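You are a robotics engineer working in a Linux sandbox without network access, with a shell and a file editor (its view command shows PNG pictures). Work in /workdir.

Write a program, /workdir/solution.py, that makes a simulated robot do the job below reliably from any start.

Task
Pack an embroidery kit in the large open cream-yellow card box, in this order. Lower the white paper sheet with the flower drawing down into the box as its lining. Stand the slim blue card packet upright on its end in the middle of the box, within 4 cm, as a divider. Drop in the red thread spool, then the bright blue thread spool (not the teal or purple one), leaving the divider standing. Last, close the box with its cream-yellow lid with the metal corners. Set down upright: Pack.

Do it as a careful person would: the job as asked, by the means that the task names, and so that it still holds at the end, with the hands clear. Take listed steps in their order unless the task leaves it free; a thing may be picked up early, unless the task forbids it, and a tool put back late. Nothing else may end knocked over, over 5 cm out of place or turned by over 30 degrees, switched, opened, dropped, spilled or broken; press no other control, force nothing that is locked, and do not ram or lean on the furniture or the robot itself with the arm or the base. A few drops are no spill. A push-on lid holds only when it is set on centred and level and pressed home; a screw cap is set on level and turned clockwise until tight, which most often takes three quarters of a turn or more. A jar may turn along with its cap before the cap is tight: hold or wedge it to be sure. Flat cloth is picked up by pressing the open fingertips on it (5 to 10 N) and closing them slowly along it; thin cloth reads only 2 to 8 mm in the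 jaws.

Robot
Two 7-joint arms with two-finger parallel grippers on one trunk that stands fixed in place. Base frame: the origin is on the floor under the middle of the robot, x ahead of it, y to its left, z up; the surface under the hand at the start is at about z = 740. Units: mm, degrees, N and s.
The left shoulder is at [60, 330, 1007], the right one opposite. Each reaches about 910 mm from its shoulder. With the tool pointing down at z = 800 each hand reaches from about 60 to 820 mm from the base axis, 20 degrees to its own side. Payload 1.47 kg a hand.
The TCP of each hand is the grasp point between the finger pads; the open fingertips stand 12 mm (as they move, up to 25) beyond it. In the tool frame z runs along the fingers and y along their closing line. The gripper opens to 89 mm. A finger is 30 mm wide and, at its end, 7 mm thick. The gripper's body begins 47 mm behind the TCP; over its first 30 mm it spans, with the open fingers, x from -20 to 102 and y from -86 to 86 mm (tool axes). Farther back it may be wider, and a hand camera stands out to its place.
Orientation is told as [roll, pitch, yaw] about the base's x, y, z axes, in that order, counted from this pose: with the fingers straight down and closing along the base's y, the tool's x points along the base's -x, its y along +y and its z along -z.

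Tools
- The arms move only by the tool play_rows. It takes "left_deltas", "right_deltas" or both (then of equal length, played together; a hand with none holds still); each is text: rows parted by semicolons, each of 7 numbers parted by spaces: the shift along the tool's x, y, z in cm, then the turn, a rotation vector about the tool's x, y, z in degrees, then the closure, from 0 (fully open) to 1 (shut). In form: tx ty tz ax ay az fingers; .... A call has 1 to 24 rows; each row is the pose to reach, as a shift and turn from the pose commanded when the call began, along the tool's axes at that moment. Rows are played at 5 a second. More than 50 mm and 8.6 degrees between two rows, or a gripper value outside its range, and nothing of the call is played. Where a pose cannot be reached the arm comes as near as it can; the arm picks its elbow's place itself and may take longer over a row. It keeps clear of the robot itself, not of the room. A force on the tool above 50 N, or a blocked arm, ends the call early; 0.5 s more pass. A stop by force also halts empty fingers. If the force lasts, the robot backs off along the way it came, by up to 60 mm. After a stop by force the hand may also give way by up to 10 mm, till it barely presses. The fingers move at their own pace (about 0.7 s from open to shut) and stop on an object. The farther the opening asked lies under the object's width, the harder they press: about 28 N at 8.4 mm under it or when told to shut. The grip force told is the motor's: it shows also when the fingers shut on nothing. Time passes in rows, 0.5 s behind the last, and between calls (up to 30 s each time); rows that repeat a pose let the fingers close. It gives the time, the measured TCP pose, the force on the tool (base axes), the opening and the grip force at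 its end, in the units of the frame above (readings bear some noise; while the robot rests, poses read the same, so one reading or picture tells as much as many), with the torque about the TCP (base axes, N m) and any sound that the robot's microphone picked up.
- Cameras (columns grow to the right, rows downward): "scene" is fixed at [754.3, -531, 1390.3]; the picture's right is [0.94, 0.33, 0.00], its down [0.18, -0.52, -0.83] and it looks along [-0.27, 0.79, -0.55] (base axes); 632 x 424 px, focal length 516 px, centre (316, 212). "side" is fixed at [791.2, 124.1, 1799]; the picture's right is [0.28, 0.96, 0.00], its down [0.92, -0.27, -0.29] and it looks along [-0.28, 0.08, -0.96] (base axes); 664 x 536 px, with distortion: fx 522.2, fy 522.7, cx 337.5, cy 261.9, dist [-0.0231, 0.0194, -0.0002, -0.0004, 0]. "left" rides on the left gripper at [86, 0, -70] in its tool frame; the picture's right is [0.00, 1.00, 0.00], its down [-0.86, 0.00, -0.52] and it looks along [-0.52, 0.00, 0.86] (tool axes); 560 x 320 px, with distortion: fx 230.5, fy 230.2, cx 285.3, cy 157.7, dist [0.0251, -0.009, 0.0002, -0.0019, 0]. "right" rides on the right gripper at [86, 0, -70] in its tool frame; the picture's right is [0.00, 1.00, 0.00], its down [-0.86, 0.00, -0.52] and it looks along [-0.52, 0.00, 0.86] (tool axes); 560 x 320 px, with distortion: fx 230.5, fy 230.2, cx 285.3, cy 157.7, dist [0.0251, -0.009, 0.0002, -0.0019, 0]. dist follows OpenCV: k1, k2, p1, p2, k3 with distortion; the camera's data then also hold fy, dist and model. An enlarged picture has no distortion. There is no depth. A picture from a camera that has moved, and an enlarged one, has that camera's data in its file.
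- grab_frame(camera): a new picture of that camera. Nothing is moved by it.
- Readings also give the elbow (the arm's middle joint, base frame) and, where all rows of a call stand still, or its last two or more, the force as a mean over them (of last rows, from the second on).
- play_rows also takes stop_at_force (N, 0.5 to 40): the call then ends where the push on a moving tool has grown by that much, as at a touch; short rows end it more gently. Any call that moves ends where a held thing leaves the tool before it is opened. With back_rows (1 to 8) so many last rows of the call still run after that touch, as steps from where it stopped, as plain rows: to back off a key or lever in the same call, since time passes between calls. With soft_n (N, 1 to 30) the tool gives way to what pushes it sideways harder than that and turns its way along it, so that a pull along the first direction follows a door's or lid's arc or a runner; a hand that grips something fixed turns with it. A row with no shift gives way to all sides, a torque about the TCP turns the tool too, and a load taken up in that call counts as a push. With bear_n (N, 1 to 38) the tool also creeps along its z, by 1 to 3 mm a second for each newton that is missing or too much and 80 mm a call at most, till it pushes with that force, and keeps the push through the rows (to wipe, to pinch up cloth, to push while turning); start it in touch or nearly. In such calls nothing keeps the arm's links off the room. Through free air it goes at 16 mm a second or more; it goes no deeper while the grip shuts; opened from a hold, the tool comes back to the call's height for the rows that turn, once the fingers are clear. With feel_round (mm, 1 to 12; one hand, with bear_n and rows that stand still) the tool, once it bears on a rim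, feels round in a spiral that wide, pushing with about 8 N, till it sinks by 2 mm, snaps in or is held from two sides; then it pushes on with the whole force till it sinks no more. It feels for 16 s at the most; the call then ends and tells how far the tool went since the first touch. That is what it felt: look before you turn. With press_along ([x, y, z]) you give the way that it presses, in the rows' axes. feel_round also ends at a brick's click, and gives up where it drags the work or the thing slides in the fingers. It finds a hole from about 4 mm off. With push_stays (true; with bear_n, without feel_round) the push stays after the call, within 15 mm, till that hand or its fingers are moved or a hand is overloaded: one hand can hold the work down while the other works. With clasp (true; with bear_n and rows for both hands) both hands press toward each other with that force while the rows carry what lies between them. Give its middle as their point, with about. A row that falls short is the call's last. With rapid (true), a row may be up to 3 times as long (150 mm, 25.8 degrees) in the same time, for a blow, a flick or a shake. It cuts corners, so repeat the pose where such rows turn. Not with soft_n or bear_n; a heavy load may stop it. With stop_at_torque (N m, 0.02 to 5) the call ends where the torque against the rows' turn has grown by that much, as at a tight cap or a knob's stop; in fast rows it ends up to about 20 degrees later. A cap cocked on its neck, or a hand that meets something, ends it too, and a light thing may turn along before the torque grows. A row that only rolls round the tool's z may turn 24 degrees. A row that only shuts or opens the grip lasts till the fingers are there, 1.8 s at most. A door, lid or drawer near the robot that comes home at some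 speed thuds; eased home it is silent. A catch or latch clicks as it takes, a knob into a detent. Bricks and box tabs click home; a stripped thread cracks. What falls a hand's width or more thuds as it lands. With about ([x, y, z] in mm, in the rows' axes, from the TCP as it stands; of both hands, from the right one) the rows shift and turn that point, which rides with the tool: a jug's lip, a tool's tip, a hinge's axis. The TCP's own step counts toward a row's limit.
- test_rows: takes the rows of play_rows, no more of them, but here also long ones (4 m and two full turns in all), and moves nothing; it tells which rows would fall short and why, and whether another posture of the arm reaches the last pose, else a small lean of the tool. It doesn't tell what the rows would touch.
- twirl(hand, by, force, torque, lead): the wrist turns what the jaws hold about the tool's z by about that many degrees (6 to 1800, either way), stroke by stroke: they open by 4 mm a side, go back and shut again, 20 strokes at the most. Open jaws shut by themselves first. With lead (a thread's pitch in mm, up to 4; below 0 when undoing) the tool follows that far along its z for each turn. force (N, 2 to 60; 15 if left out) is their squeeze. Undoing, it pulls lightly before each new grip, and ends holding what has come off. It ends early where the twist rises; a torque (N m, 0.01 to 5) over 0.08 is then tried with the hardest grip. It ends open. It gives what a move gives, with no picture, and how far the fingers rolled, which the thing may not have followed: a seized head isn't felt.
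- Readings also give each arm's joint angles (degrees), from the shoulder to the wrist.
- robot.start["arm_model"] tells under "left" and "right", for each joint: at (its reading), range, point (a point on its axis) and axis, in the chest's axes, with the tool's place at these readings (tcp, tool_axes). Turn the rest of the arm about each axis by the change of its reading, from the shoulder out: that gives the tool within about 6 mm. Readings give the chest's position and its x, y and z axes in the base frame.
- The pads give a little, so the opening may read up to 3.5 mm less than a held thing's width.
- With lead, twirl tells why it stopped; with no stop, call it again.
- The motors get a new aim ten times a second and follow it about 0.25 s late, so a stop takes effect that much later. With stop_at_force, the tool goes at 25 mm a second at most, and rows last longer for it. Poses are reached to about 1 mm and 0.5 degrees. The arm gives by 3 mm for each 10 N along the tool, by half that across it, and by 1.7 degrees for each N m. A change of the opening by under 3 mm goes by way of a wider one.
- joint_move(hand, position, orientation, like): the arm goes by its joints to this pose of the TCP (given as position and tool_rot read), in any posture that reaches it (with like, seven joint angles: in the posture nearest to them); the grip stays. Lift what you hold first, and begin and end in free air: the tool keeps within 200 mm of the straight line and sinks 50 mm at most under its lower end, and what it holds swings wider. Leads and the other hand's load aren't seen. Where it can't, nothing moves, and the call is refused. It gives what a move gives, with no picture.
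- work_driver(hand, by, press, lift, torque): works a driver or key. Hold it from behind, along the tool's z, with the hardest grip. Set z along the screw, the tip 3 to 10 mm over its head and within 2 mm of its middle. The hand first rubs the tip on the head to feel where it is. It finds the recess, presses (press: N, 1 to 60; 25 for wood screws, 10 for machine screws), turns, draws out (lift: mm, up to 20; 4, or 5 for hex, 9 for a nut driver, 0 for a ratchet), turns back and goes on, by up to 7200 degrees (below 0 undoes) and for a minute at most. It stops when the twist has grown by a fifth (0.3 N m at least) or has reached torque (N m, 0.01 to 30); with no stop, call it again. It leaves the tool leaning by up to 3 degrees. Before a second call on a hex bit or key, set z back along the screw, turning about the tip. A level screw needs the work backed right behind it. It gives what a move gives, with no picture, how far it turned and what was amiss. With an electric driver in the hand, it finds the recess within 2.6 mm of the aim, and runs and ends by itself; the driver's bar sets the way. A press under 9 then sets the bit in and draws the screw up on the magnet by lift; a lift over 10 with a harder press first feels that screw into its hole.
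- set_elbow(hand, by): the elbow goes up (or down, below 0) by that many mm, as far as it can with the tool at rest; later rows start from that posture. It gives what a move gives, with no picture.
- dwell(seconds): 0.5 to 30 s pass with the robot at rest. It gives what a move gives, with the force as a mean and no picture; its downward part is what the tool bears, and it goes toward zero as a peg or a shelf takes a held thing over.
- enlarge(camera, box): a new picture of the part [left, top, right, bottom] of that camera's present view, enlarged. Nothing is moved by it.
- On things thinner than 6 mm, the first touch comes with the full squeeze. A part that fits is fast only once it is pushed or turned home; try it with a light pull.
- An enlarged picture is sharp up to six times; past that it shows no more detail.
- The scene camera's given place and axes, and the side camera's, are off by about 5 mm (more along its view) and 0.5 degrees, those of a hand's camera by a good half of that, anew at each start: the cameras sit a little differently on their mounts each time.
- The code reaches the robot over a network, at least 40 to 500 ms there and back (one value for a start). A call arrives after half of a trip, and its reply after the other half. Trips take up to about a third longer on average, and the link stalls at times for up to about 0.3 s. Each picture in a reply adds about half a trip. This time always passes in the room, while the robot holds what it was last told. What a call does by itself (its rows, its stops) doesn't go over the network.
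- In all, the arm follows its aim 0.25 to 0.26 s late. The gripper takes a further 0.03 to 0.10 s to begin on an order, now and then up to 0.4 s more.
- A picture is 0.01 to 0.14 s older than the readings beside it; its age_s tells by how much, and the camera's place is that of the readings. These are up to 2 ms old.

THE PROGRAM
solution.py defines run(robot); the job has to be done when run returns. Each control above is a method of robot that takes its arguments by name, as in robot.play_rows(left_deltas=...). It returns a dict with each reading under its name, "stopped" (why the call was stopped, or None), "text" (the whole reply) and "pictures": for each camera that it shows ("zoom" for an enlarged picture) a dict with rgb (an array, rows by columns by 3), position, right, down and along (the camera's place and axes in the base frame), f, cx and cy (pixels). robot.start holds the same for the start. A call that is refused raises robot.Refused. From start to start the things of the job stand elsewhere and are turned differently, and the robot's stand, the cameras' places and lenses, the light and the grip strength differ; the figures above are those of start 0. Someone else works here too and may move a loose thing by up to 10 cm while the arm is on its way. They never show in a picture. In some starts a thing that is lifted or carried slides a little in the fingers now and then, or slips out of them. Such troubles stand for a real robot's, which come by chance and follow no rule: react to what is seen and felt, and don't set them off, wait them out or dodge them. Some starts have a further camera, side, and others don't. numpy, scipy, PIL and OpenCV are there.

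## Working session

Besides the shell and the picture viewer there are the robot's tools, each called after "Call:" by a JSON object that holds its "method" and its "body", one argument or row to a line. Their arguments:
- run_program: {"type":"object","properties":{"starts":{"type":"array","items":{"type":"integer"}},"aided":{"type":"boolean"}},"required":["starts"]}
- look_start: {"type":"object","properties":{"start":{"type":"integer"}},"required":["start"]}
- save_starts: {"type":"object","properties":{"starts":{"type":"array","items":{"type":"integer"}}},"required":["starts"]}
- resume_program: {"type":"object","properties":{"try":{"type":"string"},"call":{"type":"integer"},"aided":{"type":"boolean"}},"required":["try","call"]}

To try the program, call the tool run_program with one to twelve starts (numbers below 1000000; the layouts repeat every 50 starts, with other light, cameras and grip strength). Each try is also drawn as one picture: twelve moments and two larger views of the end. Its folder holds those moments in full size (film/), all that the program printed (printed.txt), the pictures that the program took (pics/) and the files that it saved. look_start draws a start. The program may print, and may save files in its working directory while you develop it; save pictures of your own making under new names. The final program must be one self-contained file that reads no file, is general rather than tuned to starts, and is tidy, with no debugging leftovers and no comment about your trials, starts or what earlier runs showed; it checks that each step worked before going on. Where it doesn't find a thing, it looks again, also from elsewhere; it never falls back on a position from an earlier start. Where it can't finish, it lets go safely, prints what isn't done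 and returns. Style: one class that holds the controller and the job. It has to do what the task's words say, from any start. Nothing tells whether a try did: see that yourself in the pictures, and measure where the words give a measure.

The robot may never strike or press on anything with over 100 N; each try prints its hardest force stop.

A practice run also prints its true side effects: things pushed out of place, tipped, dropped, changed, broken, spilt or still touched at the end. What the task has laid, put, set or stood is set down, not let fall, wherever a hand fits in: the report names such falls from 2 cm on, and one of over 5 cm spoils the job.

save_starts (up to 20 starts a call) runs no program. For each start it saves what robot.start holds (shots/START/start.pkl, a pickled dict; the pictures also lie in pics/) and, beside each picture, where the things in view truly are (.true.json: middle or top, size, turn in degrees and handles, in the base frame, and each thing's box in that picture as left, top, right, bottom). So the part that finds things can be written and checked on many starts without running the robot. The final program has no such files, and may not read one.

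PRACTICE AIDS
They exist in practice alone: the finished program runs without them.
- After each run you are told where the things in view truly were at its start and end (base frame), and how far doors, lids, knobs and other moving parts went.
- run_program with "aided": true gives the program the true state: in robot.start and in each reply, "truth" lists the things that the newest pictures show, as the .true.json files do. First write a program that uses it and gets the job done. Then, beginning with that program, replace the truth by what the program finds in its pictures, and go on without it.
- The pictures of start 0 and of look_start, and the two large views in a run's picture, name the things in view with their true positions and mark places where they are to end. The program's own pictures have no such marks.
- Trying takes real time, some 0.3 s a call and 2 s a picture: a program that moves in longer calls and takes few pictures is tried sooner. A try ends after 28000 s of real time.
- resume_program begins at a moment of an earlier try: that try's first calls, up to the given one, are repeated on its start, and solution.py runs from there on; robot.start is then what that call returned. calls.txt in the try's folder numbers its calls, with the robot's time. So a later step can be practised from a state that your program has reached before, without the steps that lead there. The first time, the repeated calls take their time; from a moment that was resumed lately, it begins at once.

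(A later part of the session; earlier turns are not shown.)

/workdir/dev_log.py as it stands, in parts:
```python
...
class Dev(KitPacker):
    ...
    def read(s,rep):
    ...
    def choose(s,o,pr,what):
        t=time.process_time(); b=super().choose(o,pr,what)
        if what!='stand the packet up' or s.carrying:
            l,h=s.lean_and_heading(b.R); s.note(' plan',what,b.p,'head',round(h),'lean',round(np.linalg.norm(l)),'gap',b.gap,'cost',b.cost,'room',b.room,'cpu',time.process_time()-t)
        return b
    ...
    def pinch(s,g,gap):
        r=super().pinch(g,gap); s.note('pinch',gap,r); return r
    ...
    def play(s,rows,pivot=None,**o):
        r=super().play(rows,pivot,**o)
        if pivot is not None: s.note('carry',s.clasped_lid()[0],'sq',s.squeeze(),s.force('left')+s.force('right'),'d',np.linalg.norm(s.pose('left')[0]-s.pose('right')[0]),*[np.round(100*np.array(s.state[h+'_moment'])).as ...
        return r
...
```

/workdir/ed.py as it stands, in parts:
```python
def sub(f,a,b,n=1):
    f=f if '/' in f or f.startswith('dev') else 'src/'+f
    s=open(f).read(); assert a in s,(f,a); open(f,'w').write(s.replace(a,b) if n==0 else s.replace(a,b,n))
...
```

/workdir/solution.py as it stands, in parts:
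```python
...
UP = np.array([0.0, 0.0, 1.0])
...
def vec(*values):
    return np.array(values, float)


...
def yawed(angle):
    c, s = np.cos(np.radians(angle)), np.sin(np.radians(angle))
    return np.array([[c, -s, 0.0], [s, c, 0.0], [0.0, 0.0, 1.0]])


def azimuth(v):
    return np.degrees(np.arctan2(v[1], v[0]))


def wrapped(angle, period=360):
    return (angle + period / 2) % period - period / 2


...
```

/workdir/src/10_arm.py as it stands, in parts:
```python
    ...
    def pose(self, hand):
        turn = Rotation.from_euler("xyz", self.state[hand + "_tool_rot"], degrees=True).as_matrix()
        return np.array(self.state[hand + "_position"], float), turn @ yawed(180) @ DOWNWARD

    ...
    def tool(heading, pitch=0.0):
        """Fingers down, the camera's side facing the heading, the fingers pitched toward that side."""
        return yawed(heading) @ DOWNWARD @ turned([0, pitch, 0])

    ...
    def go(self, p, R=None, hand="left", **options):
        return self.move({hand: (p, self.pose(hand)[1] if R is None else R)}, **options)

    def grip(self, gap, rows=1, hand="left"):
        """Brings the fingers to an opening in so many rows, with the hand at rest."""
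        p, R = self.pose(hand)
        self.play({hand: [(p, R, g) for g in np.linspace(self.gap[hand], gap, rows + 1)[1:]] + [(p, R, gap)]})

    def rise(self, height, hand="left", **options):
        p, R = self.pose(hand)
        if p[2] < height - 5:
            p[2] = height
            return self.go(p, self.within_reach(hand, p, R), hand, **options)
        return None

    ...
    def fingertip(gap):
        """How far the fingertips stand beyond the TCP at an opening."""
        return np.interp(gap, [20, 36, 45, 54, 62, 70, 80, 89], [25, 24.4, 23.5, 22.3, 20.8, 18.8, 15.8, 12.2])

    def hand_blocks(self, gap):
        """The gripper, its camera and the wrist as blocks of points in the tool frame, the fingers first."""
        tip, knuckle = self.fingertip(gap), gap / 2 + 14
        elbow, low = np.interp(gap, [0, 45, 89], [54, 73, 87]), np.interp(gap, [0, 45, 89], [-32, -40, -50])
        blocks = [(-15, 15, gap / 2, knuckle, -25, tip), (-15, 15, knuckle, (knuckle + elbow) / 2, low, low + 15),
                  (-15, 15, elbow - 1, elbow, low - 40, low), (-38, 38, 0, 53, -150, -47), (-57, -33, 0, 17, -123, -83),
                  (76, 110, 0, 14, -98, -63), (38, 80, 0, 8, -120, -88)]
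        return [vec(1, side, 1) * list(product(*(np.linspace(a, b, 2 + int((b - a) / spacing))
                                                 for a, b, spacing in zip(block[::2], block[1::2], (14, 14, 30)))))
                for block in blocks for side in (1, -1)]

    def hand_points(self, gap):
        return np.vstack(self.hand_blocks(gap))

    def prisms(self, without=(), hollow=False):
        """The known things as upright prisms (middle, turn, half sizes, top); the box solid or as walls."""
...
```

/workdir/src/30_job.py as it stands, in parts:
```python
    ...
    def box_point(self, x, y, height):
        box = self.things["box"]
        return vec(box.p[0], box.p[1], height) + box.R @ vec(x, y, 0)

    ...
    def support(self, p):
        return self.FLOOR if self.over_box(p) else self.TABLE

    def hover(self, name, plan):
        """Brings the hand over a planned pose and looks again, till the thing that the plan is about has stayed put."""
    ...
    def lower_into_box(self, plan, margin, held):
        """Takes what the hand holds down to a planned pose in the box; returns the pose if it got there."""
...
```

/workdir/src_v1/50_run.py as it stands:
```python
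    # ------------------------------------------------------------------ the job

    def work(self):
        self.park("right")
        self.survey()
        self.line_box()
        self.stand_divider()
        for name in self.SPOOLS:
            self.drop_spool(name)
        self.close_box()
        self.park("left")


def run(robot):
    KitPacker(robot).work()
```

```bash
cd /workdir && cat src/30_job.py
```

```text
    # ------------------------------------------------------------------ taking and placing

    def box_point(self, x, y, height):
        box = self.things["box"]
        return vec(box.p[0], box.p[1], height) + box.R @ vec(x, y, 0)

    def over_box(self, p):
        box = self.things["box"]
        return bool(np.all(np.abs((p - box.p) @ box.R)[:2] < self.SIZE["box"][:2] / 2))

    def support(self, p):
        return self.FLOOR if self.over_box(p) else self.TABLE

    def hover(self, name, plan):
        """Brings the hand over a planned pose and looks again, till the thing that the plan is about has stayed put."""
        for _ in range(6):
            chosen, before = plan(), self.things[name]
            above = vec(*chosen.p[:2], self.TRAVEL if self.carrying else max(chosen.p[2] + 100, 882))
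            if self.travel(above, chosen.R, gap=chosen.gap, step=25 if self.carrying else 40):
                return None
            if not self.recognise(name, [self.look()]):
                self.find(name)
                if self.displacement(name, before) < 9:
                    self.travel(above, chosen.R, step=25)
            if self.displacement(name, before) < 9:
                turn = yawed(wrapped(self.things[name].yaw - before.yaw, 180))
                chosen.p, chosen.R = self.things[name].p + turn @ (chosen.p - before.p), turn @ chosen.R
                return chosen
        raise RuntimeError("the %s does not stay in one place" % name)

    def descend(self, p, R, margin=6.0):
        """Goes down to a pose, stopping at a touch; tells whether it came within the margin."""
        above = vec(*p[:2], min(self.pose("left")[0][2], self.RIM + 90))
        if not self.go(above, self.within_reach("left", above, R), step=20):
            self.go(p, R, step=5, stop_at_force=6)
        return np.linalg.norm(self.pose("left")[0] - p) < margin

    def grasps(self, name, pitches):
        """The ways to take a thing by two of its sides, the narrow way round being the cheaper."""
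        thing, options = self.things[name], []
        extent = lambda direction: np.abs(direction @ thing.R) @ self.SIZE[name]
        for turn, pitch, play in product((0, 90, 180, 270), pitches, (36, 26, 16)):
            R = self.tool(thing.yaw + turn, pitch)
            width = extent(R[:, 1])
            depth = -R[2, 2] * self.fingertip(width - 4) + abs(R[2, 0]) * 15
            height = max(self.support(thing.p) + 2.5 + depth, thing.p[2] + extent(UP) / 2 - 17)
            if width < 60:
                gap = min(width + play, self.OPEN)
                options.append(Record(p=vec(*(thing.p - 10 * R[:, 2])[:2], height), R=R, pitch=pitch, width=width, gap=gap,
                                      points=self.hand_points(gap), cost=(36 - play) / 5 + 12 * (width > 40)))
        return options

    def holds(self, grasp):
        return abs(self.state["left_opening"] - grasp.width) < 6 and self.state["left_gripper_force"] > 8

    def pick(self, name, plan):
        """Grasps and lifts a thing; returns the grasp if it is in the hand."""
        grasp = self.hover(name, plan)
        if grasp and self.descend(grasp.p, grasp.R):
            self.grip(grasp.width - 7, rows=6)
            self.grip(0)
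            self.carrying = name
            if self.holds(grasp) and not self.rise(self.TRAVEL, step=20) and self.holds(grasp):
                return grasp
        return None

    def lower_into_box(self, plan, margin, held):
        """Takes what the hand holds down to a planned pose in the box; returns the pose if it got there."""
        for _ in range(4):
            place = self.hover("box", plan)
            if not held():
                return None
            if place and self.descend(place.p, place.R, margin):
                return place
            self.rise(self.TRAVEL, step=20)
        raise RuntimeError("something is in the way of the %s" % self.carrying)

    def let_go(self, play):
        """Eases the fingers off what they hold, opens them a little and lifts the hand clear."""
        width = self.state["left_opening"]
        if self.carrying and width > 6:
            self.grip(width - 5)
            self.grip(min(width + 8, self.OPEN), rows=5)
            self.grip(min(width + play, self.OPEN))
        self.carrying = None
        self.rise(self.TRAVEL, step=20)

    # ------------------------------------------------------------------ the sheet

    def plan_pinch(self):
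        sheet, points = self.things["sheet"], self.hand_points(self.OPEN)
        options = [Record(p=sheet.p + yawed(sheet.yaw) @ vec(shift, 0, 13), R=self.tool(sheet.yaw + flip + skew),
                          gap=self.OPEN, points=points, cost=(shift / 4) ** 2 + (skew / 5) ** 2)
                   for flip, skew, shift in product((0, 180), range(-24, 25, 6), range(-24, 25, 4))]
        return self.choose(options, self.prisms(), "pinch the sheet")

    def pinch(self, grasp, gap):
        """Presses the open fingertips on the sheet and gathers it into a loose bow, which leaves no fold."""
        if not self.descend(grasp.p + UP * 7, grasp.R) or not self.go(grasp.p - UP * 13, grasp.R, step=3, stop_at_force=3):
            return False
        p, R = self.pose("left")
        self.play({"left": [(p, R, self.OPEN)] * 2}, bear_n=8)
        p, R = self.pose("left")
        self.play({"left": [(p + UP * (self.fingertip(g) - self.fingertip(self.OPEN)), R, g)
                            for g in np.linspace(self.OPEN, gap, 11)[1:]]}, bear_n=8)
        p, R = self.pose("left")
        self.play({"left": [(p + UP * z, R, gap - 22 * np.interp(z, [6, 14, 24, 45], [0, 0.25, 0.55, 1]))
                            for z in (3, 6, 10, 14, 19, 24, 30, 36, 45, 60, 80)]})
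        self.rise(self.TRAVEL, step=20)
        return not any(left.match > 0.66 and np.linalg.norm(left.p - grasp.p) < 70 for left in self.drawings(self.look()))

    def plan_lining(self, hold, skew):
        box, points, options = self.things["box"], self.hand_points(self.OPEN), []
        for turn, pitch, x, y in product(range(0, 360, 15), (0, 5, 10, 15, 20), (-30, -20, -10, 0, 10, 20, 30), (-24, 0, 24)):
            middle = self.box_point(x, y, self.FLOOR + 30 + 0.4 * pitch)
            options.append(Record(
                p=middle - yawed(box.yaw + turn) @ hold, R=self.tool(box.yaw + turn, pitch), gap=None, points=points,
                cost=(wrapped(turn + skew, 180) / 10) ** 2 + (pitch / 6) ** 2 + (x / 14) ** 2 + (y / 24) ** 2))
        place = self.choose(options, self.prisms(hollow=True), "lower the sheet into the box")
        place.p = place.p + UP * 24
        return place

    def lay_sheet(self, attempt):
        grasp = self.hover("sheet", self.plan_pinch)
        if grasp and self.pinch(grasp, max(56 - 8 * attempt, 40)):
            self.carrying = "sheet"
            sheet, heading = self.things["sheet"], azimuth(grasp.R[:, 0])
            hold = (sheet.p - grasp.p) @ yawed(heading) * vec(1, 1, 0)
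            self.lower_into_box(lambda: self.plan_lining(hold, sheet.yaw - heading), 15, lambda: True)
            p, R = self.pose("left")
            gaps = np.append(np.linspace(self.gap["left"], 50, 5)[1:], np.linspace(50, self.OPEN, 11)[1:])
            self.play({"left": [(p - UP * np.interp(gap, [45, self.OPEN], [0, 24]), R, gap) for gap in gaps]}, stop_at_force=8)
            self.grip(self.OPEN, rows=2)
            self.carrying = None
        self.rise(self.TRAVEL, gap=self.OPEN, step=20)

    def lined(self, view):
        """Whether a good part of the sheet shows on the floor of the box."""
        floor = np.array([self.box_point(x, y, self.FLOOR) for x in range(-100, 101, 5) for y in range(-135, 136, 5)])
        pixels = self.project(view, floor)
        paper = (self.sample(self.layer(view, "box"), pixels) < 0.1) & (self.sample(view.rgb.min(axis=2) * view.free, pixels) > 100)
        return 25 * paper.sum() > 0.35 * np.prod(self.SIZE["sheet"][:2])

    # ------------------------------------------------------------------ the packet

    def upright(self):
        return self.things["packet"].R[2, 2] > 0.9

    def plan_standing(self, grasp, in_box):
        """A pose 12 mm above the one in which the held packet stands in the box's middle, or on a spare place."""
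        box, options = self.things["box"], []
        points = np.vstack([self.hand_points(grasp.width + 30), grasp.ends])
        feet = [self.box_point(0, 0, self.FLOOR)] if in_box else [
            self.spare_place + vec(x, y, 0) for x, y in product((0, -50, 50), repeat=2)]
        for foot, turn in product(feet, range(0, 360, 10)):
            options.append(Record(p=foot - yawed(box.yaw + turn) @ grasp.hold + UP * 12, R=self.tool(box.yaw + turn, grasp.final),
                                  gap=0, points=points, cost=(wrapped(turn, grasp.period) / 30) ** 2 * in_box))
        return self.choose(options, self.prisms(("packet",), in_box), "stand the packet up")

    def plan_packet(self):
        """A grasp at the packet's top; if it lies, a slanted one at an end, which a quarter turn brings to the top."""
        packet, upright, options, costs = self.things["packet"], self.upright(), [], {}
        for grasp in self.grasps("packet", (0, 5, 10, 15, 20, -10) if upright else (-35, -25, -15, 50, 60, 70)):
            top = UP if upright else -np.sign(grasp.pitch) * unit(grasp.R[:, 0] * vec(1, 1, 0))
            grasp.p = grasp.p + top * 35 * (not upright)
            grasp.final = grasp.pitch if upright else grasp.pitch - 90 * np.sign(grasp.pitch)
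            grasp.hold = self.tool(0, grasp.final) @ ((packet.p - 55 * top - grasp.p) @ grasp.R)
            grasp.ends = (packet.p - 55 * top + np.array(list(product((-22, 22), (-10, 10), [0]))) @ packet.R.T - grasp.p) @ grasp.R
            grasp.period = 90 if grasp.width > 40 else 180
            if grasp.pitch not in costs:
                try:
                    costs[grasp.pitch] = self.plan_standing(grasp, upright).cost
                except RuntimeError:
                    costs[grasp.pitch] = np.inf
            grasp.cost += costs[grasp.pitch] + ((abs(grasp.final) - 45 * (not upright)) / 12) ** 2
            options.append(grasp)
        return self.choose(options, self.prisms(("packet",), self.over_box(packet.p)), "grasp the packet")

    def stand_packet(self, attempt):
        grasp, place = self.pick("packet", self.plan_packet), None
        if grasp and self.upright():
            place = self.lower_into_box(lambda: self.plan_standing(grasp, True), 15, lambda: self.holds(grasp))
        elif grasp:
            place = self.plan_standing(grasp, False)
            self.travel(vec(*place.p[:2], self.TRAVEL), place.R, step=25)
            self.descend(place.p, place.R)
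        if place and self.holds(grasp):
            self.go(place.p - UP * 30, place.R, step=1.5, stop_at_force=3)
            self.things["packet"] = Record(p=place.p * vec(1, 1, 0) + UP * (self.TABLE + 55), R=np.eye(3), yaw=0.0)
        self.let_go(30)

    # ------------------------------------------------------------------ the spools

    def plan_spool(self, name):
        options = self.grasps(name, (0, 10, 20, -10, 30))
        for grasp in options:
            grasp.cost += ((grasp.pitch - 8) / 10) ** 2
        return self.choose(options, self.prisms((name,), self.over_box(self.things[name].p)), "grasp the " + name)

    def plan_drop(self, name, grasp):
        """A pose just over the box's floor, well away from the divider."""
        box, options = self.things["box"], []
        points = np.vstack([self.hand_points(grasp.width + 12), list(product((-30, 0, 30), (-15, 15), (0, 28)))])
        places = [(self.box_point(x, y, self.FLOOR + grasp.p[2] - self.TABLE + 3), (x / 60) ** 2 + ((abs(y) - 85) / 20) ** 2)
                  for x, y in product((-60, -30, 0, 30, 60), (-95, -80, -65, 65, 80, 95))]
        for turn, pitch in product(range(0, 360, 15), (0, 15, 30)):
            R = self.tool(box.yaw + turn, pitch)
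            options += [Record(p=p + UP * (0.3 * pitch + fall), R=R, gap=0, points=points, cost=cost + (pitch / 15) ** 2 + (fall / 10) ** 2)
                        for (p, cost), fall in product(places, (0, 15, 30))]
        return self.choose(options, self.prisms((name,), hollow=True), "put the %s into the box" % name)

    def drop_spool(self, name):
        grasp = self.pick(name, lambda: self.plan_spool(name))
        if grasp:
            self.lower_into_box(lambda: self.plan_drop(name, grasp), 20, lambda: self.holds(grasp))
        self.let_go(12)
```

```bash
cd /workdir && cat src/40_lid.py src/50_run.py; cat x3.py; cat dev_log.py
```

```text
    # ------------------------------------------------------------------ the lid
    # The pose of the clasped lid is the middle of its skirt's lower edge, and its rotation.

    def clasp_poses(self, plan, gap):
        """Both hands' poses in the lid's frame, the left one on the side with the plan's azimuth."""
        poses = {}
        for hand, outward in zip(self.HANDS, (plan.side, plan.side + 180)):
            R = turned(yawed(plan.side) @ vec(-plan.lean, 0, 0)) @ self.tool(outward + 180, plan.pitch)
            touch = (yawed(outward) @ vec(self.SIZE["lid"][plan.side // 90 % 2] / 2 + gap, 0, 16)
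                     + yawed(plan.side) @ vec(0, plan.offset, 0))
            poses[hand] = (touch - R @ vec(15, 0, self.fingertip(self.CLASP_GAP)), R)
        return poses

    @staticmethod
    def riding(poses, p, R):
        return {hand: (p + R @ q, R @ Q) for hand, (q, Q) in poses.items()}

    def lid_base(self):
        lid = self.things["lid"]
        return lid.p - lid.R[:, 2] * self.SIZE["lid"][2] / 2, lid.R

    def plan_clasp(self):
        lid, box = self.things["lid"], self.things["box"]
        start, end = self.lid_base()[0], self.box_point(0, 0, self.RIM + 30)
        points, prisms = self.hand_points(self.CLASP_GAP), self.prisms(("lid",))
        nearest = wrapped(box.yaw - lid.yaw, 180)
        options = []
        turns = [turn for turn in (nearest - 180, nearest, nearest + 180) if abs(turn) < 125]
        for side, (offset, lean), pitch, turn in product(
                (0, 90, 180, 270), ((-25, 0), (0, 0), (25, 0), (30, 5), (40, 9), (55, 10)), (15, 22, 30), turns):
            plan = Record(side=side, offset=offset, lean=lean, pitch=pitch, turn=turn)
            poses = self.clasp_poses(plan, 0)
            way = [(start, lid.R)] + [(vec(*(start + (end - start) * k)[:2], end[2]), yawed(lid.yaw + turn * k))
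                                      for k in np.linspace(0, 1, 4)]
            strain = sum(max(self.strain(hand, *self.riding(poses, *pose)[hand]) for pose in way) for hand in self.HANDS)
            room = min(self.clearance(p + points @ R.T, prisms)
                       for p, R in self.riding(self.clasp_poses(plan, 8), start, lid.R).values())
            plan.cost = strain + (offset / 35) ** 2 + (lean / 10) ** 2 + ((pitch - 22) / 8) ** 2 + excess(-room, -8, 2)
            options.append(plan)
        return min(options, key=lambda option: option.cost)

    def hands_beside_lid(self, plan, gap, height, **options):
        p, R = self.lid_base()
        goals = self.riding(self.clasp_poses(plan, gap), p + UP * height, R)
        return self.move({hand: (q, self.within_reach(hand, q, Q)) for hand, (q, Q) in goals.items()},
                         gap=self.CLASP_GAP, **options)

    def across(self):
        return unit(self.pose("left")[0] - self.pose("right")[0])

    def squeeze(self):
        return (self.force("left") - self.force("right")) @ self.across() / 2

    def hand_marks(self):
        return np.vstack([p + 60 * np.vstack([R.T, -R.T]) for p, R in map(self.pose, self.HANDS)])

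    def clasped_lid(self):
        """The lid's pose, from where the hands that clasp it are now."""
        marks = self.hand_marks()
        middle, held = marks.mean(axis=0), self.clasp.marks.mean(axis=0)
        R = Rotation.align_vectors(marks - middle, self.clasp.marks - held)[0].as_matrix()
        return middle - R @ held, R

    def take_lid(self):
        """Measures the box and the lid with both cameras and clasps the lid by its skirt; tells whether that worked."""
        box_views = [self.find("box")]
        lid_views = [self.find("lid")]
        self.park("left")
        self.tolerance = 4.0
        box_views.append(self.look_at(self.box_point(0, 0, self.RIM), 330, "right"))
        self.park("right")
        plan, before = self.plan_clasp(), self.things["lid"]
        if not self.recognise("box", box_views):
            return False
        for gap, height in ((25, 150), (14, 45)):
            self.hands_beside_lid(plan, gap, height)
            views, self.tolerance = [self.look(hand) for hand in self.HANDS], 4.0
            if not self.recognise("lid", views) or self.displacement("lid", before) > 20:
                return False
            lid_views += views
            self.things["box"], self.things["lid"] = self.calibrate(
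                self.sightings + [("box", self.things["box"], box_views), ("lid", self.things["lid"], lid_views)])[-2:]
        if self.hands_beside_lid(plan, 9, 0, step=5, stop_at_force=8):
            return False
        self.hands_beside_lid(plan, 4, 0, step=5)
        self.play({hand: [(*self.pose(hand), self.CLASP_GAP)] * 8 for hand in self.HANDS}, bear_n=self.SQUEEZE, clasp=True)
        p, R = self.lid_base()
        p += self.across() * ((self.pose("left")[0] + self.pose("right")[0]) / 2 - p).dot(self.across())
        self.clasp = Record(marks=(self.hand_marks() - p) @ R, yaw=self.things["lid"].yaw + plan.turn, home=(p, R))
        return self.squeeze() > self.SQUEEZE / 2

    def clasp_rows(self, hand, pivot, shift, swing, parts):
        """A hand's rows for carrying the lid, giving way to the twist on its wrist so that both fingertips bear."""
        p, R = self.pose(hand)
        relief = yawed(1.3 * self.state[hand + "_moment"][2])
        return [(p + relief @ (pivot - p) + shift * k, turned(swing * k) @ relief @ R, self.CLASP_GAP) for k in parts]

    def carry(self, p, R, step=10.0, rows=6, turn=1.5, **options):
        """Takes the clasped lid straight to a pose, so many rows at a time; tells whether it got there freely."""
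        for _ in range(40):
            p0, R0 = self.clasped_lid()
            swing = Rotation.from_matrix(R @ R0.T).as_rotvec(degrees=True)
            count = int(np.ceil(max(np.linalg.norm(p - p0) / step, np.linalg.norm(swing) / turn, 1)))
            parts = np.linspace(0, 1, count + 1)[1:rows + 1]
            stopped = self.play({hand: self.clasp_rows(hand, p0, p - p0, swing, parts) for hand in self.HANDS},
                                p0, bear_n=self.SQUEEZE, clasp=True, **options)
            if stopped or self.squeeze() < self.SQUEEZE / 3 or (self.force("left") + self.force("right"))[2] > 5:
                return False
            if count <= rows:
                return np.linalg.norm(self.clasped_lid()[0] - p) < 8
        return False

    def nest(self, side, play):
        """Hooks one corner of the lid over the box, draws the box into it and lowers the lid; tells whether it is home."""
        level = yawed(self.clasp.yaw + wrapped(self.things["box"].yaw - self.clasp.yaw, 180))
        rim, half = self.box_point(0, 0, self.RIM), self.SIZE["lid"] / 2
        x, y = (level[:, axis] * np.sign(level[:, axis] @ vec(-1, side, 0)) for axis in (0, 1))
        tilted = turned(np.degrees(np.cross(UP, 9 * (x / half[0] + y / half[1])))) @ level
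        hooked, drawn = rim + (x + y) * play, rim - (x + y) * (play - 2)
        if (self.carry(hooked + UP * 24, tilted, step=5, turn=1) and self.carry(hooked + UP * 4, tilted, step=2.5, rows=2)
                and self.carry(drawn + UP * 4, tilted, step=2.5) and self.carry(drawn - UP * 13, level, step=2, rows=2, turn=0.6)
                and self.carry(drawn - UP * 23, level, step=2.5, rows=2)):
            self.carry(drawn - UP * 36, level, step=1.5, rows=10, stop_at_force=8)
        return self.clasped_lid()[0][2] < self.RIM - 25

    def release_lid(self):
        """Parts the hands and takes them up and away."""
        if self.clasp:
            goals = {hand: (self.pose(hand)[0] + self.across() * side * 14, self.pose(hand)[1])
                     for hand, side in zip(self.HANDS, (1, -1))}
            for _ in range(3):
                if not self.move(goals, step=4):
                    break
        self.clasp = None
        for hand in self.HANDS:
            self.rise(self.TRAVEL, hand, step=25)
        self.park("right")

    def lift_lid(self):
        p, R = self.clasped_lid()
        return self.carry(vec(p[0], p[1], max(p[2], self.RIM + 30)), R, step=6)

    def return_lid(self):
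        p, R = self.clasp.home
        if self.lift_lid() and self.carry(vec(p[0], p[1], self.RIM + 30), R) and self.carry(p + UP * 12, R, step=3, rows=3):
            self.carry(p - UP * 6, R, step=1.5, rows=12, stop_at_force=6)

    def put_lid_on(self):
        """Tries to seat the lid; if it will not go on, puts it back. Tells whether the hands felt it go home."""
        home = False
        if self.take_lid():
            for side, play in ((-1, 9), (1, 15)):
                if self.lift_lid() and self.carry(self.box_point(0, 0, self.RIM + 30), yawed(self.clasp.yaw)):
                    home = self.nest(side, play)
                if home or self.squeeze() < self.SQUEEZE / 3:
                    break
            else:
                self.return_lid()
        self.release_lid()
        return home

    def close_box(self):
        for _ in range(4):
            home = self.put_lid_on()
            if home:
                self.things["lid"] = Record(p=self.box_point(0, 0, self.RIM - 13), R=self.things["box"].R, yaw=self.things["box"].yaw)
            self.find("lid")
            offset = self.things["lid"].p - self.box_point(0, 0, self.RIM - 13)
            if np.linalg.norm(offset[:2]) < 30 and (home or abs(offset[2]) < 4):
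                return
        raise RuntimeError("the lid does not go on")

    # ------------------------------------------------------------------ the job

    def in_place(self, name):
        thing = self.things[name]
        if name == "packet":
            return self.upright() and np.linalg.norm((thing.p - self.things["box"].p)[:2]) < 30
        return self.over_box(thing.p)

    def inspect(self, names):
        """Looks into the box and notes which of the things handled so far are packed as they should be."""
        view = self.find("box")
        for name in names:
            if name == "sheet" and (name in self.done or self.lined(view)):
                self.done.add(name)
                continue
            if not self.recognise(name, [view]):
                self.find(name)
            self.done = self.done | {name} if self.in_place(name) else self.done - {name}

    def pack(self):
        attempts = {}
        while not self.done.issuperset(self.CONTENTS):
            name = next(name for name in self.CONTENTS if name not in self.done)
            attempt = attempts[name] = attempts.get(name, -1) + 1
            if attempt == 7:
                raise RuntimeError("the %s does not get into the box as it should" % name)
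            if name == "sheet":
                self.lay_sheet(attempt)
            elif name == "packet":
                self.stand_packet(attempt)
            else:
                self.drop_spool(name)
            self.inspect(attempts)

    def give_up(self):
        """Sets down whatever is held, and clears the hands."""
        if self.clasp:
            self.return_lid()
        elif self.carrying:
            self.travel(vec(*self.spare_place[:2], self.TRAVEL), self.tool(0), step=25)
            self.descend(self.spare_place + UP * 20, self.tool(0))
            self.let_go(50)
        self.release_lid()

    def work(self):
        try:
            self.park("right")
            self.survey()
            self.pack()
            self.close_box()
            self.done.add("lid")
            self.park("left")
        except (RuntimeError, self.robot.Refused) as trouble:
            print("Stopped: %s. Not done: %s." % (
                trouble, ", ".join(name for name in self.CONTENTS + ("lid",) if name not in self.done) or "nothing"))
            try:
                self.give_up()
            except (RuntimeError, self.robot.Refused) as trouble:
                print("The hands could not be cleared: %s." % trouble)


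def run(robot):
    KitPacker(robot).work()

def run(robot):
    d=Dev(robot); np.set_printoptions(precision=0,suppress=True,linewidth=200)
    d.things=dict(d.truth); d.tolerance=2; b0=d.truth['box']; out=[]
    def rep(tag):
        t=d.raw['sheet']; p,R=d.pose('left'); C=np.array(t['corners']); c=(C-p)@R; y=np.sort(c[:,1])
        out.append('%s z%d h%d %d/%d/%d/%d'%(tag,C[:,2].min()-744,t['top_z']-744,*y))
    g=d.plan_pinch(); d.travel(g.p+UP*100,g.R,gap=89); d.pinch(g,56); d.carrying='sheet'
    sheet, heading = d.things["sheet"], azimuth(g.R[:, 0]); hold = (sheet.p - g.p) @ yawed(heading) * vec(1, 1, 0)
    pl=d.plan_lining(hold,sheet.yaw-heading); R=pl.R
    d.travel(vec(*pl.p[:2],990),R,step=25); d.go(vec(*pl.p[:2],830),R,step=15); rep('hang')
    at=lambda z,gap:(vec(*pl.p[:2],744+z-R[2,2]*d.fingertip(gap)+15*abs(R[2,0])),R,gap)
    d.play({'left':[at(z,34) for z in np.linspace(60,35,6)]}); rep('touch')
    path=lambda gap:at(np.interp(gap,[34,42,60,80,89],[35,31,17,3,1.5]),gap)
    for a,b in ((34,50),(50,63),(63,76),(76,89)):
        d.play({'left':[path(gap) for gap in np.linspace(a,b,5)[1:]]},stop_at_force=4); rep(str(b))
    d.go(d.pose('left')[0]+UP*25,step=4); rep('up'); d.rise(990); rep('end')
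    print('pitch %d'%np.linalg.norm(d.lean_and_heading(R)[0]),' | '.join(out),'| box',d.truth['box'].p-b0.p)

import pickle, time, traceback
NAMES={'cream storage box':'box','cream storage box lid':'lid','pattern sheet':'sheet','bead pack':'packet'}
class Dev(KitPacker):
    def __init__(s,robot):
        super().__init__(robot); s.log=open('log.txt','w'); s.n=0; s.truth={}; s.raw={}; s.calls=0; s.cur=None; s.tag=''
        s.read(robot.start)
    def note(s,*a):
        with np.printoptions(precision=1,suppress=True,linewidth=200):
            print('%6.1f #%d'%(s.state['t'],s.calls),*[round(float(v),2) if isinstance(v,(float,np.floating)) else v for v in a],file=s.log,flush=True)
    def read(s,rep):
        tr=rep.get('truth')
        if not tr: return
        sp=[]
        for t in (tr['things'] if isinstance(tr,dict) else tr):
            if 'top' in t: continue
            if t['name']=='thread spool':
                if t['centre'][0]<860 and abs(t['size'][2]-56)<1.5 and abs(t['size'][0]-30)<1.5: sp.append(t)
            elif t['name'] in NAMES: s.put(NAMES[t['name']],t)
        if len(sp)==2:
            for n,t in zip(s.SPOOLS,sp): s.put(n,t)
        elif len(sp)==1 and 'red spool' in s.truth:
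            n=min(s.SPOOLS,key=lambda n:np.linalg.norm(s.truth[n].p-sp[0]['centre']))
            if s.cur in s.SPOOLS and np.linalg.norm(s.truth[n].p-sp[0]['centre'])>8: n=s.cur
            s.put(n,sp[0])
    def put(s,n,t):
        p=np.array(t['centre'],float)
        if n=='sheet':
            c=np.array(t['corners']); e=c[0]-c[3]+c[1]-c[2]; yaw=azimuth(e); p=np.r_[c.mean(0)[:2],c[:,2].min()]; tilt=t['top_z']-p[2]
        elif n in s.SPOOLS: yaw=24; tilt=t['tilt']
        else: yaw=t['yaw']; tilt=t['tilt']
        old=s.truth.get(n)
        if old is None or np.linalg.norm(old.p-p)>2.5 or abs(wrapped(old.yaw-yaw))>2.5 or abs(old.tilt-tilt)>(2.5 if n!='lid' else 0.5): s.note('   TRUE',n,p,yaw,'tilt',tilt)
        s.truth[n]=Record(p=p,yaw=yaw,R=yawed(yaw),tilt=tilt); s.raw[n]=t
    def call(s,control,**a):
        rep=super().call(control,**a); s.calls+=1; s.read(rep)
        if rep.get('stopped'): s.note('  stop',rep['stopped'][:70],s.pose('left')[0],s.force('left'),'open',s.state['left_opening'])
        for line in rep.get('text','').split('\n'):
            if any(w in line.lower() for w in ('sound','heard','short','thud')): s.note('  text',line[:160])
        return rep
    def choose(s,o,pr,what):
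        t=time.process_time(); b=super().choose(o,pr,what)
        if what!='stand the packet up' or s.carrying:
            l,h=s.lean_and_heading(b.R); s.note(' plan',what,b.p,'head',round(h),'lean',round(np.linalg.norm(l)),'gap',b.gap,'cost',b.cost,'room',b.room,'cpu',time.process_time()-t)
        return b
    def view(s,cam,pic):
        s.n+=1; v=super().view(cam,pic); v.n=s.n
        pickle.dump(dict(pic=pic,cam=cam,truth={k:vars(x) for k,x in s.truth.items()},things={k:vars(x) for k,x in s.things.items()},mount=s.mount,white=s.white,carrying=s.carrying,state={k:x for k,x in s.state.items() if k not in('pictures','arm_model','truth','text')}),open('v%02d_x_%s.pkl'%(s.n,cam),'wb'))
        return v
    def err(s,n,t):
        T=s.truth.get(n); return np.r_[t.p-T.p,wrapped(t.yaw-T.yaw,90 if n=='sheet' else 180)] if T else ''
    def recognise(s,n,views):
        t0=time.process_time(); ok=super().recognise(n,views); t=s.things.get(n)
        if ok: s.note('see',n,[v.n for v in views],t.p,round(t.yaw),'m',t.match,'s',t.shown,'err',s.err(n,t),'cpu',time.process_time()-t0)
        else: s.note('MISS',n,[v.n for v in views])
        return ok
    def calibrate(s,S):
        r=super().calibrate(S); s.note('calib',*[s.err(x[0],t) for x,t in zip(S,r)][-2:],*s.mount.values()); return r
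    def lined(s,v):
        r=super().lined(v); s.note('lined',r); return r
    def pinch(s,g,gap):
        r=super().pinch(g,gap); s.note('pinch',gap,r); return r
    def plan_clasp(s):
        r=super().plan_clasp(); s.note(r); return r
    def play(s,rows,pivot=None,**o):
        r=super().play(rows,pivot,**o)
        if pivot is not None: s.note('carry',s.clasped_lid()[0],'sq',s.squeeze(),s.force('left')+s.force('right'),'d',np.linalg.norm(s.pose('left')[0]-s.pose('right')[0]),*[np.round(100*np.array(s.state[h+'_moment'])).astype(int) for h in s.HANDS],s.state['left_opening'],s.state['right_opening'])
        return r
    def nest(s,*a):
        r=super().nest(*a); s.note('nest',a,r); return r
    def drop_spool(s,n):
        s.cur=n; super().drop_spool(n)
    def inspect(s,n):
        super().inspect(n); s.note('DONE',sorted(s.done),np.round(s.state['left_joint angles']).astype(int))
    def give_up(s):
        s.note(traceback.format_exc()); super().give_up()
def run(robot):
    d=Dev(robot)
    try: d.work()
    except Exception as e:
        d.note(traceback.format_exc()); print('CRASH',repr(e))
    print('end t',d.state['t'],'calls',d.calls)
```

```bash
cd /workdir && cat ed.py && cat > e1.py <<'EOF'
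from ed import *
sub('src/10_arm.py','''    def hand_blocks(self, gap):''','''    def depth(self, R, gap):
        """How far the lowest edge of the fingertips lies below the TCP."""
        return -R[2, 2] * self.fingertip(gap) + 15 * abs(R[2, 0])

    def hand_blocks(self, gap):''')
sub('src/30_job.py','''            depth = -R[2, 2] * self.fingertip(width - 4) + abs(R[2, 0]) * 15
            height = max(self.support(thing.p) + 2.5 + depth, thing.p[2] + extent(UP) / 2 - 17)
''','''            height = max(self.support(thing.p) + 2.5 + self.depth(R, width - 4), thing.p[2] + extent(UP) / 2 - 17)
''')
a=open('src/30_job.py').read()
i=a.index('    def plan_lining'); j=a.index('    def lined')
new='''    def lining_height(self, R, gap):
        """The TCP's height at which the sheet, bowed by fingers at this opening, just rests on the box's floor."""
        return self.FLOOR + self.depth(R, gap) + np.interp(gap, [34, 42, 60, 80, 89], [35, 31, 17, 3, 1.5])

    def plan_lining(self, hold, skew):
        """The pose in which the held sheet meets the floor, with room for the hand to open and sink from there."""
        box, points, options = self.things["box"], self.hand_points(self.OPEN), []
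        for turn, pitch in product(range(0, 360, 15), (0, 5, 10, 15, 20)):
            R = self.tool(box.yaw + turn, pitch)
            cost = (wrapped(turn + skew, 180) / 10) ** 2 + (pitch / 6) ** 2
            for x, y in product(range(-30, 31, 10), (-24, 0, 24)):
                p = self.box_point(x, y, self.lining_height(R, self.OPEN)) - yawed(box.yaw + turn) @ hold
                options.append(Record(p=p, R=R, gap=None, points=points, cost=cost + (x / 14) ** 2 + (y / 24) ** 2))
        place = self.choose(options, self.prisms(hollow=True), "lower the sheet into the box")
        place.p = vec(*place.p[:2], self.lining_height(place.R, self.gap["left"]))
        return place

    def unfold(self):
        """Sinks the fingers as they open, so that the sheet spreads out flat under them."""
        p, R = self.pose("left")
        self.play({"left": [(vec(p[0], p[1], self.lining_height(R, gap)), R, gap)
                            for gap in np.linspace(self.gap["left"], self.OPEN, 17)[1:]]}, stop_at_force=4)
        self.grip(self.OPEN)
        self.go(self.pose("left")[0] + UP * 25, step=4)

    def lay_sheet(self, attempt):
        grasp = self.hover("sheet", self.plan_pinch)
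        if grasp and self.pinch(grasp, max(56 - 8 * attempt, 40)):
            self.carrying = "sheet"
            sheet, heading = self.things["sheet"], azimuth(grasp.R[:, 0])
            hold = (sheet.p - grasp.p) @ yawed(heading) * vec(1, 1, 0)
            self.lower_into_box(lambda: self.plan_lining(hold, sheet.yaw - heading), 15, lambda: True)
            self.unfold()
            self.carrying = None
        self.rise(self.TRAVEL, gap=self.OPEN, step=20)

'''
open('src/30_job.py','w').write(a[:i]+new+a[j:])
EOF
python e1.py && cat src/*.py dev_log.py > solution.py && python -c "import solution" && cat sm.py; ls; ls runs 2>/dev/null | tail -3
```

```text
def sub(f,a,b,n=1):
    f=f if '/' in f or f.startswith('dev') else 'src/'+f
    s=open(f).read(); assert a in s,(f,a); open(f,'w').write(s.replace(a,b) if n==0 else s.replace(a,b,n))
def between(f,a,b,new):
    f=f if '/' in f or f.startswith('dev') else 'src/'+f
    s=open(f).read(); i=s.index(a); j=s.index(b,i+1) if b else len(s); open(f,'w').write(s[:i]+new+s[j:])
"""summary of logs: only the notable lines"""
import sys,glob,re,numpy as np
for r in sorted(glob.glob('runs/%s_*'%sys.argv[1]),key=lambda s:int(s.split('start')[-1])):
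    L=open(r+'/log.txt').read().split('\n'); out=[]
    for l in L:
        m=re.search(r'see (\w+ ?\w*) \[.*err \[([^\]]*)\]',l)
        if m:
            e=np.array(m.group(2).split(),float)
            if np.abs(e[:3]).max()>5.5 or (abs(e[3])>9 and 'spool' not in l): out.append(re.sub(r' cpu.*','',l))
        elif any(w in l for w in ('MISS','Error','False','thud','short')) or ('stop' in l and 'changed by as muc' not in l): out.append(l[:170])
    done=[l for l in L if 'DONE' in l]
    print('==',r[5:],'inspects',len(done),'last',L[-2][:14])
    for l in out[:int(sys.argv[2]) if len(sys.argv)>2 else 14]: print('   ',re.sub(r' +',' ',l))
S.pkl
base.py
dev_aided.py
dev_log.py
dev_x1.py
e1.py
ed.py
exp1.py
exp2.py
exp3.py
exp4.py
exp5.py
exp6.py
exp7.py
exp8.py
ink.npy
kin.py
m.png
mont.py
mounts.pkl
mv.py
p1.py
p10.py
p11.py
p12.py
p2.py
p2.txt
p3.py
p4.py
p5.py
p6.py
p7.py
p8.py
p9.py
ph.py
pics
pl.py
q1.py
q2.py
q3.py
q4.py
runs
shots
show.py
sm.py
solution.py
src
src_v1
start0
startid.py
summ.py
sv.py
t1.py
t2.py
t3.py
t4.py
t5.py
t6.py
tile.py
x1.py
x2.py
x3.py
029_start17
029_start18
029_start7
```

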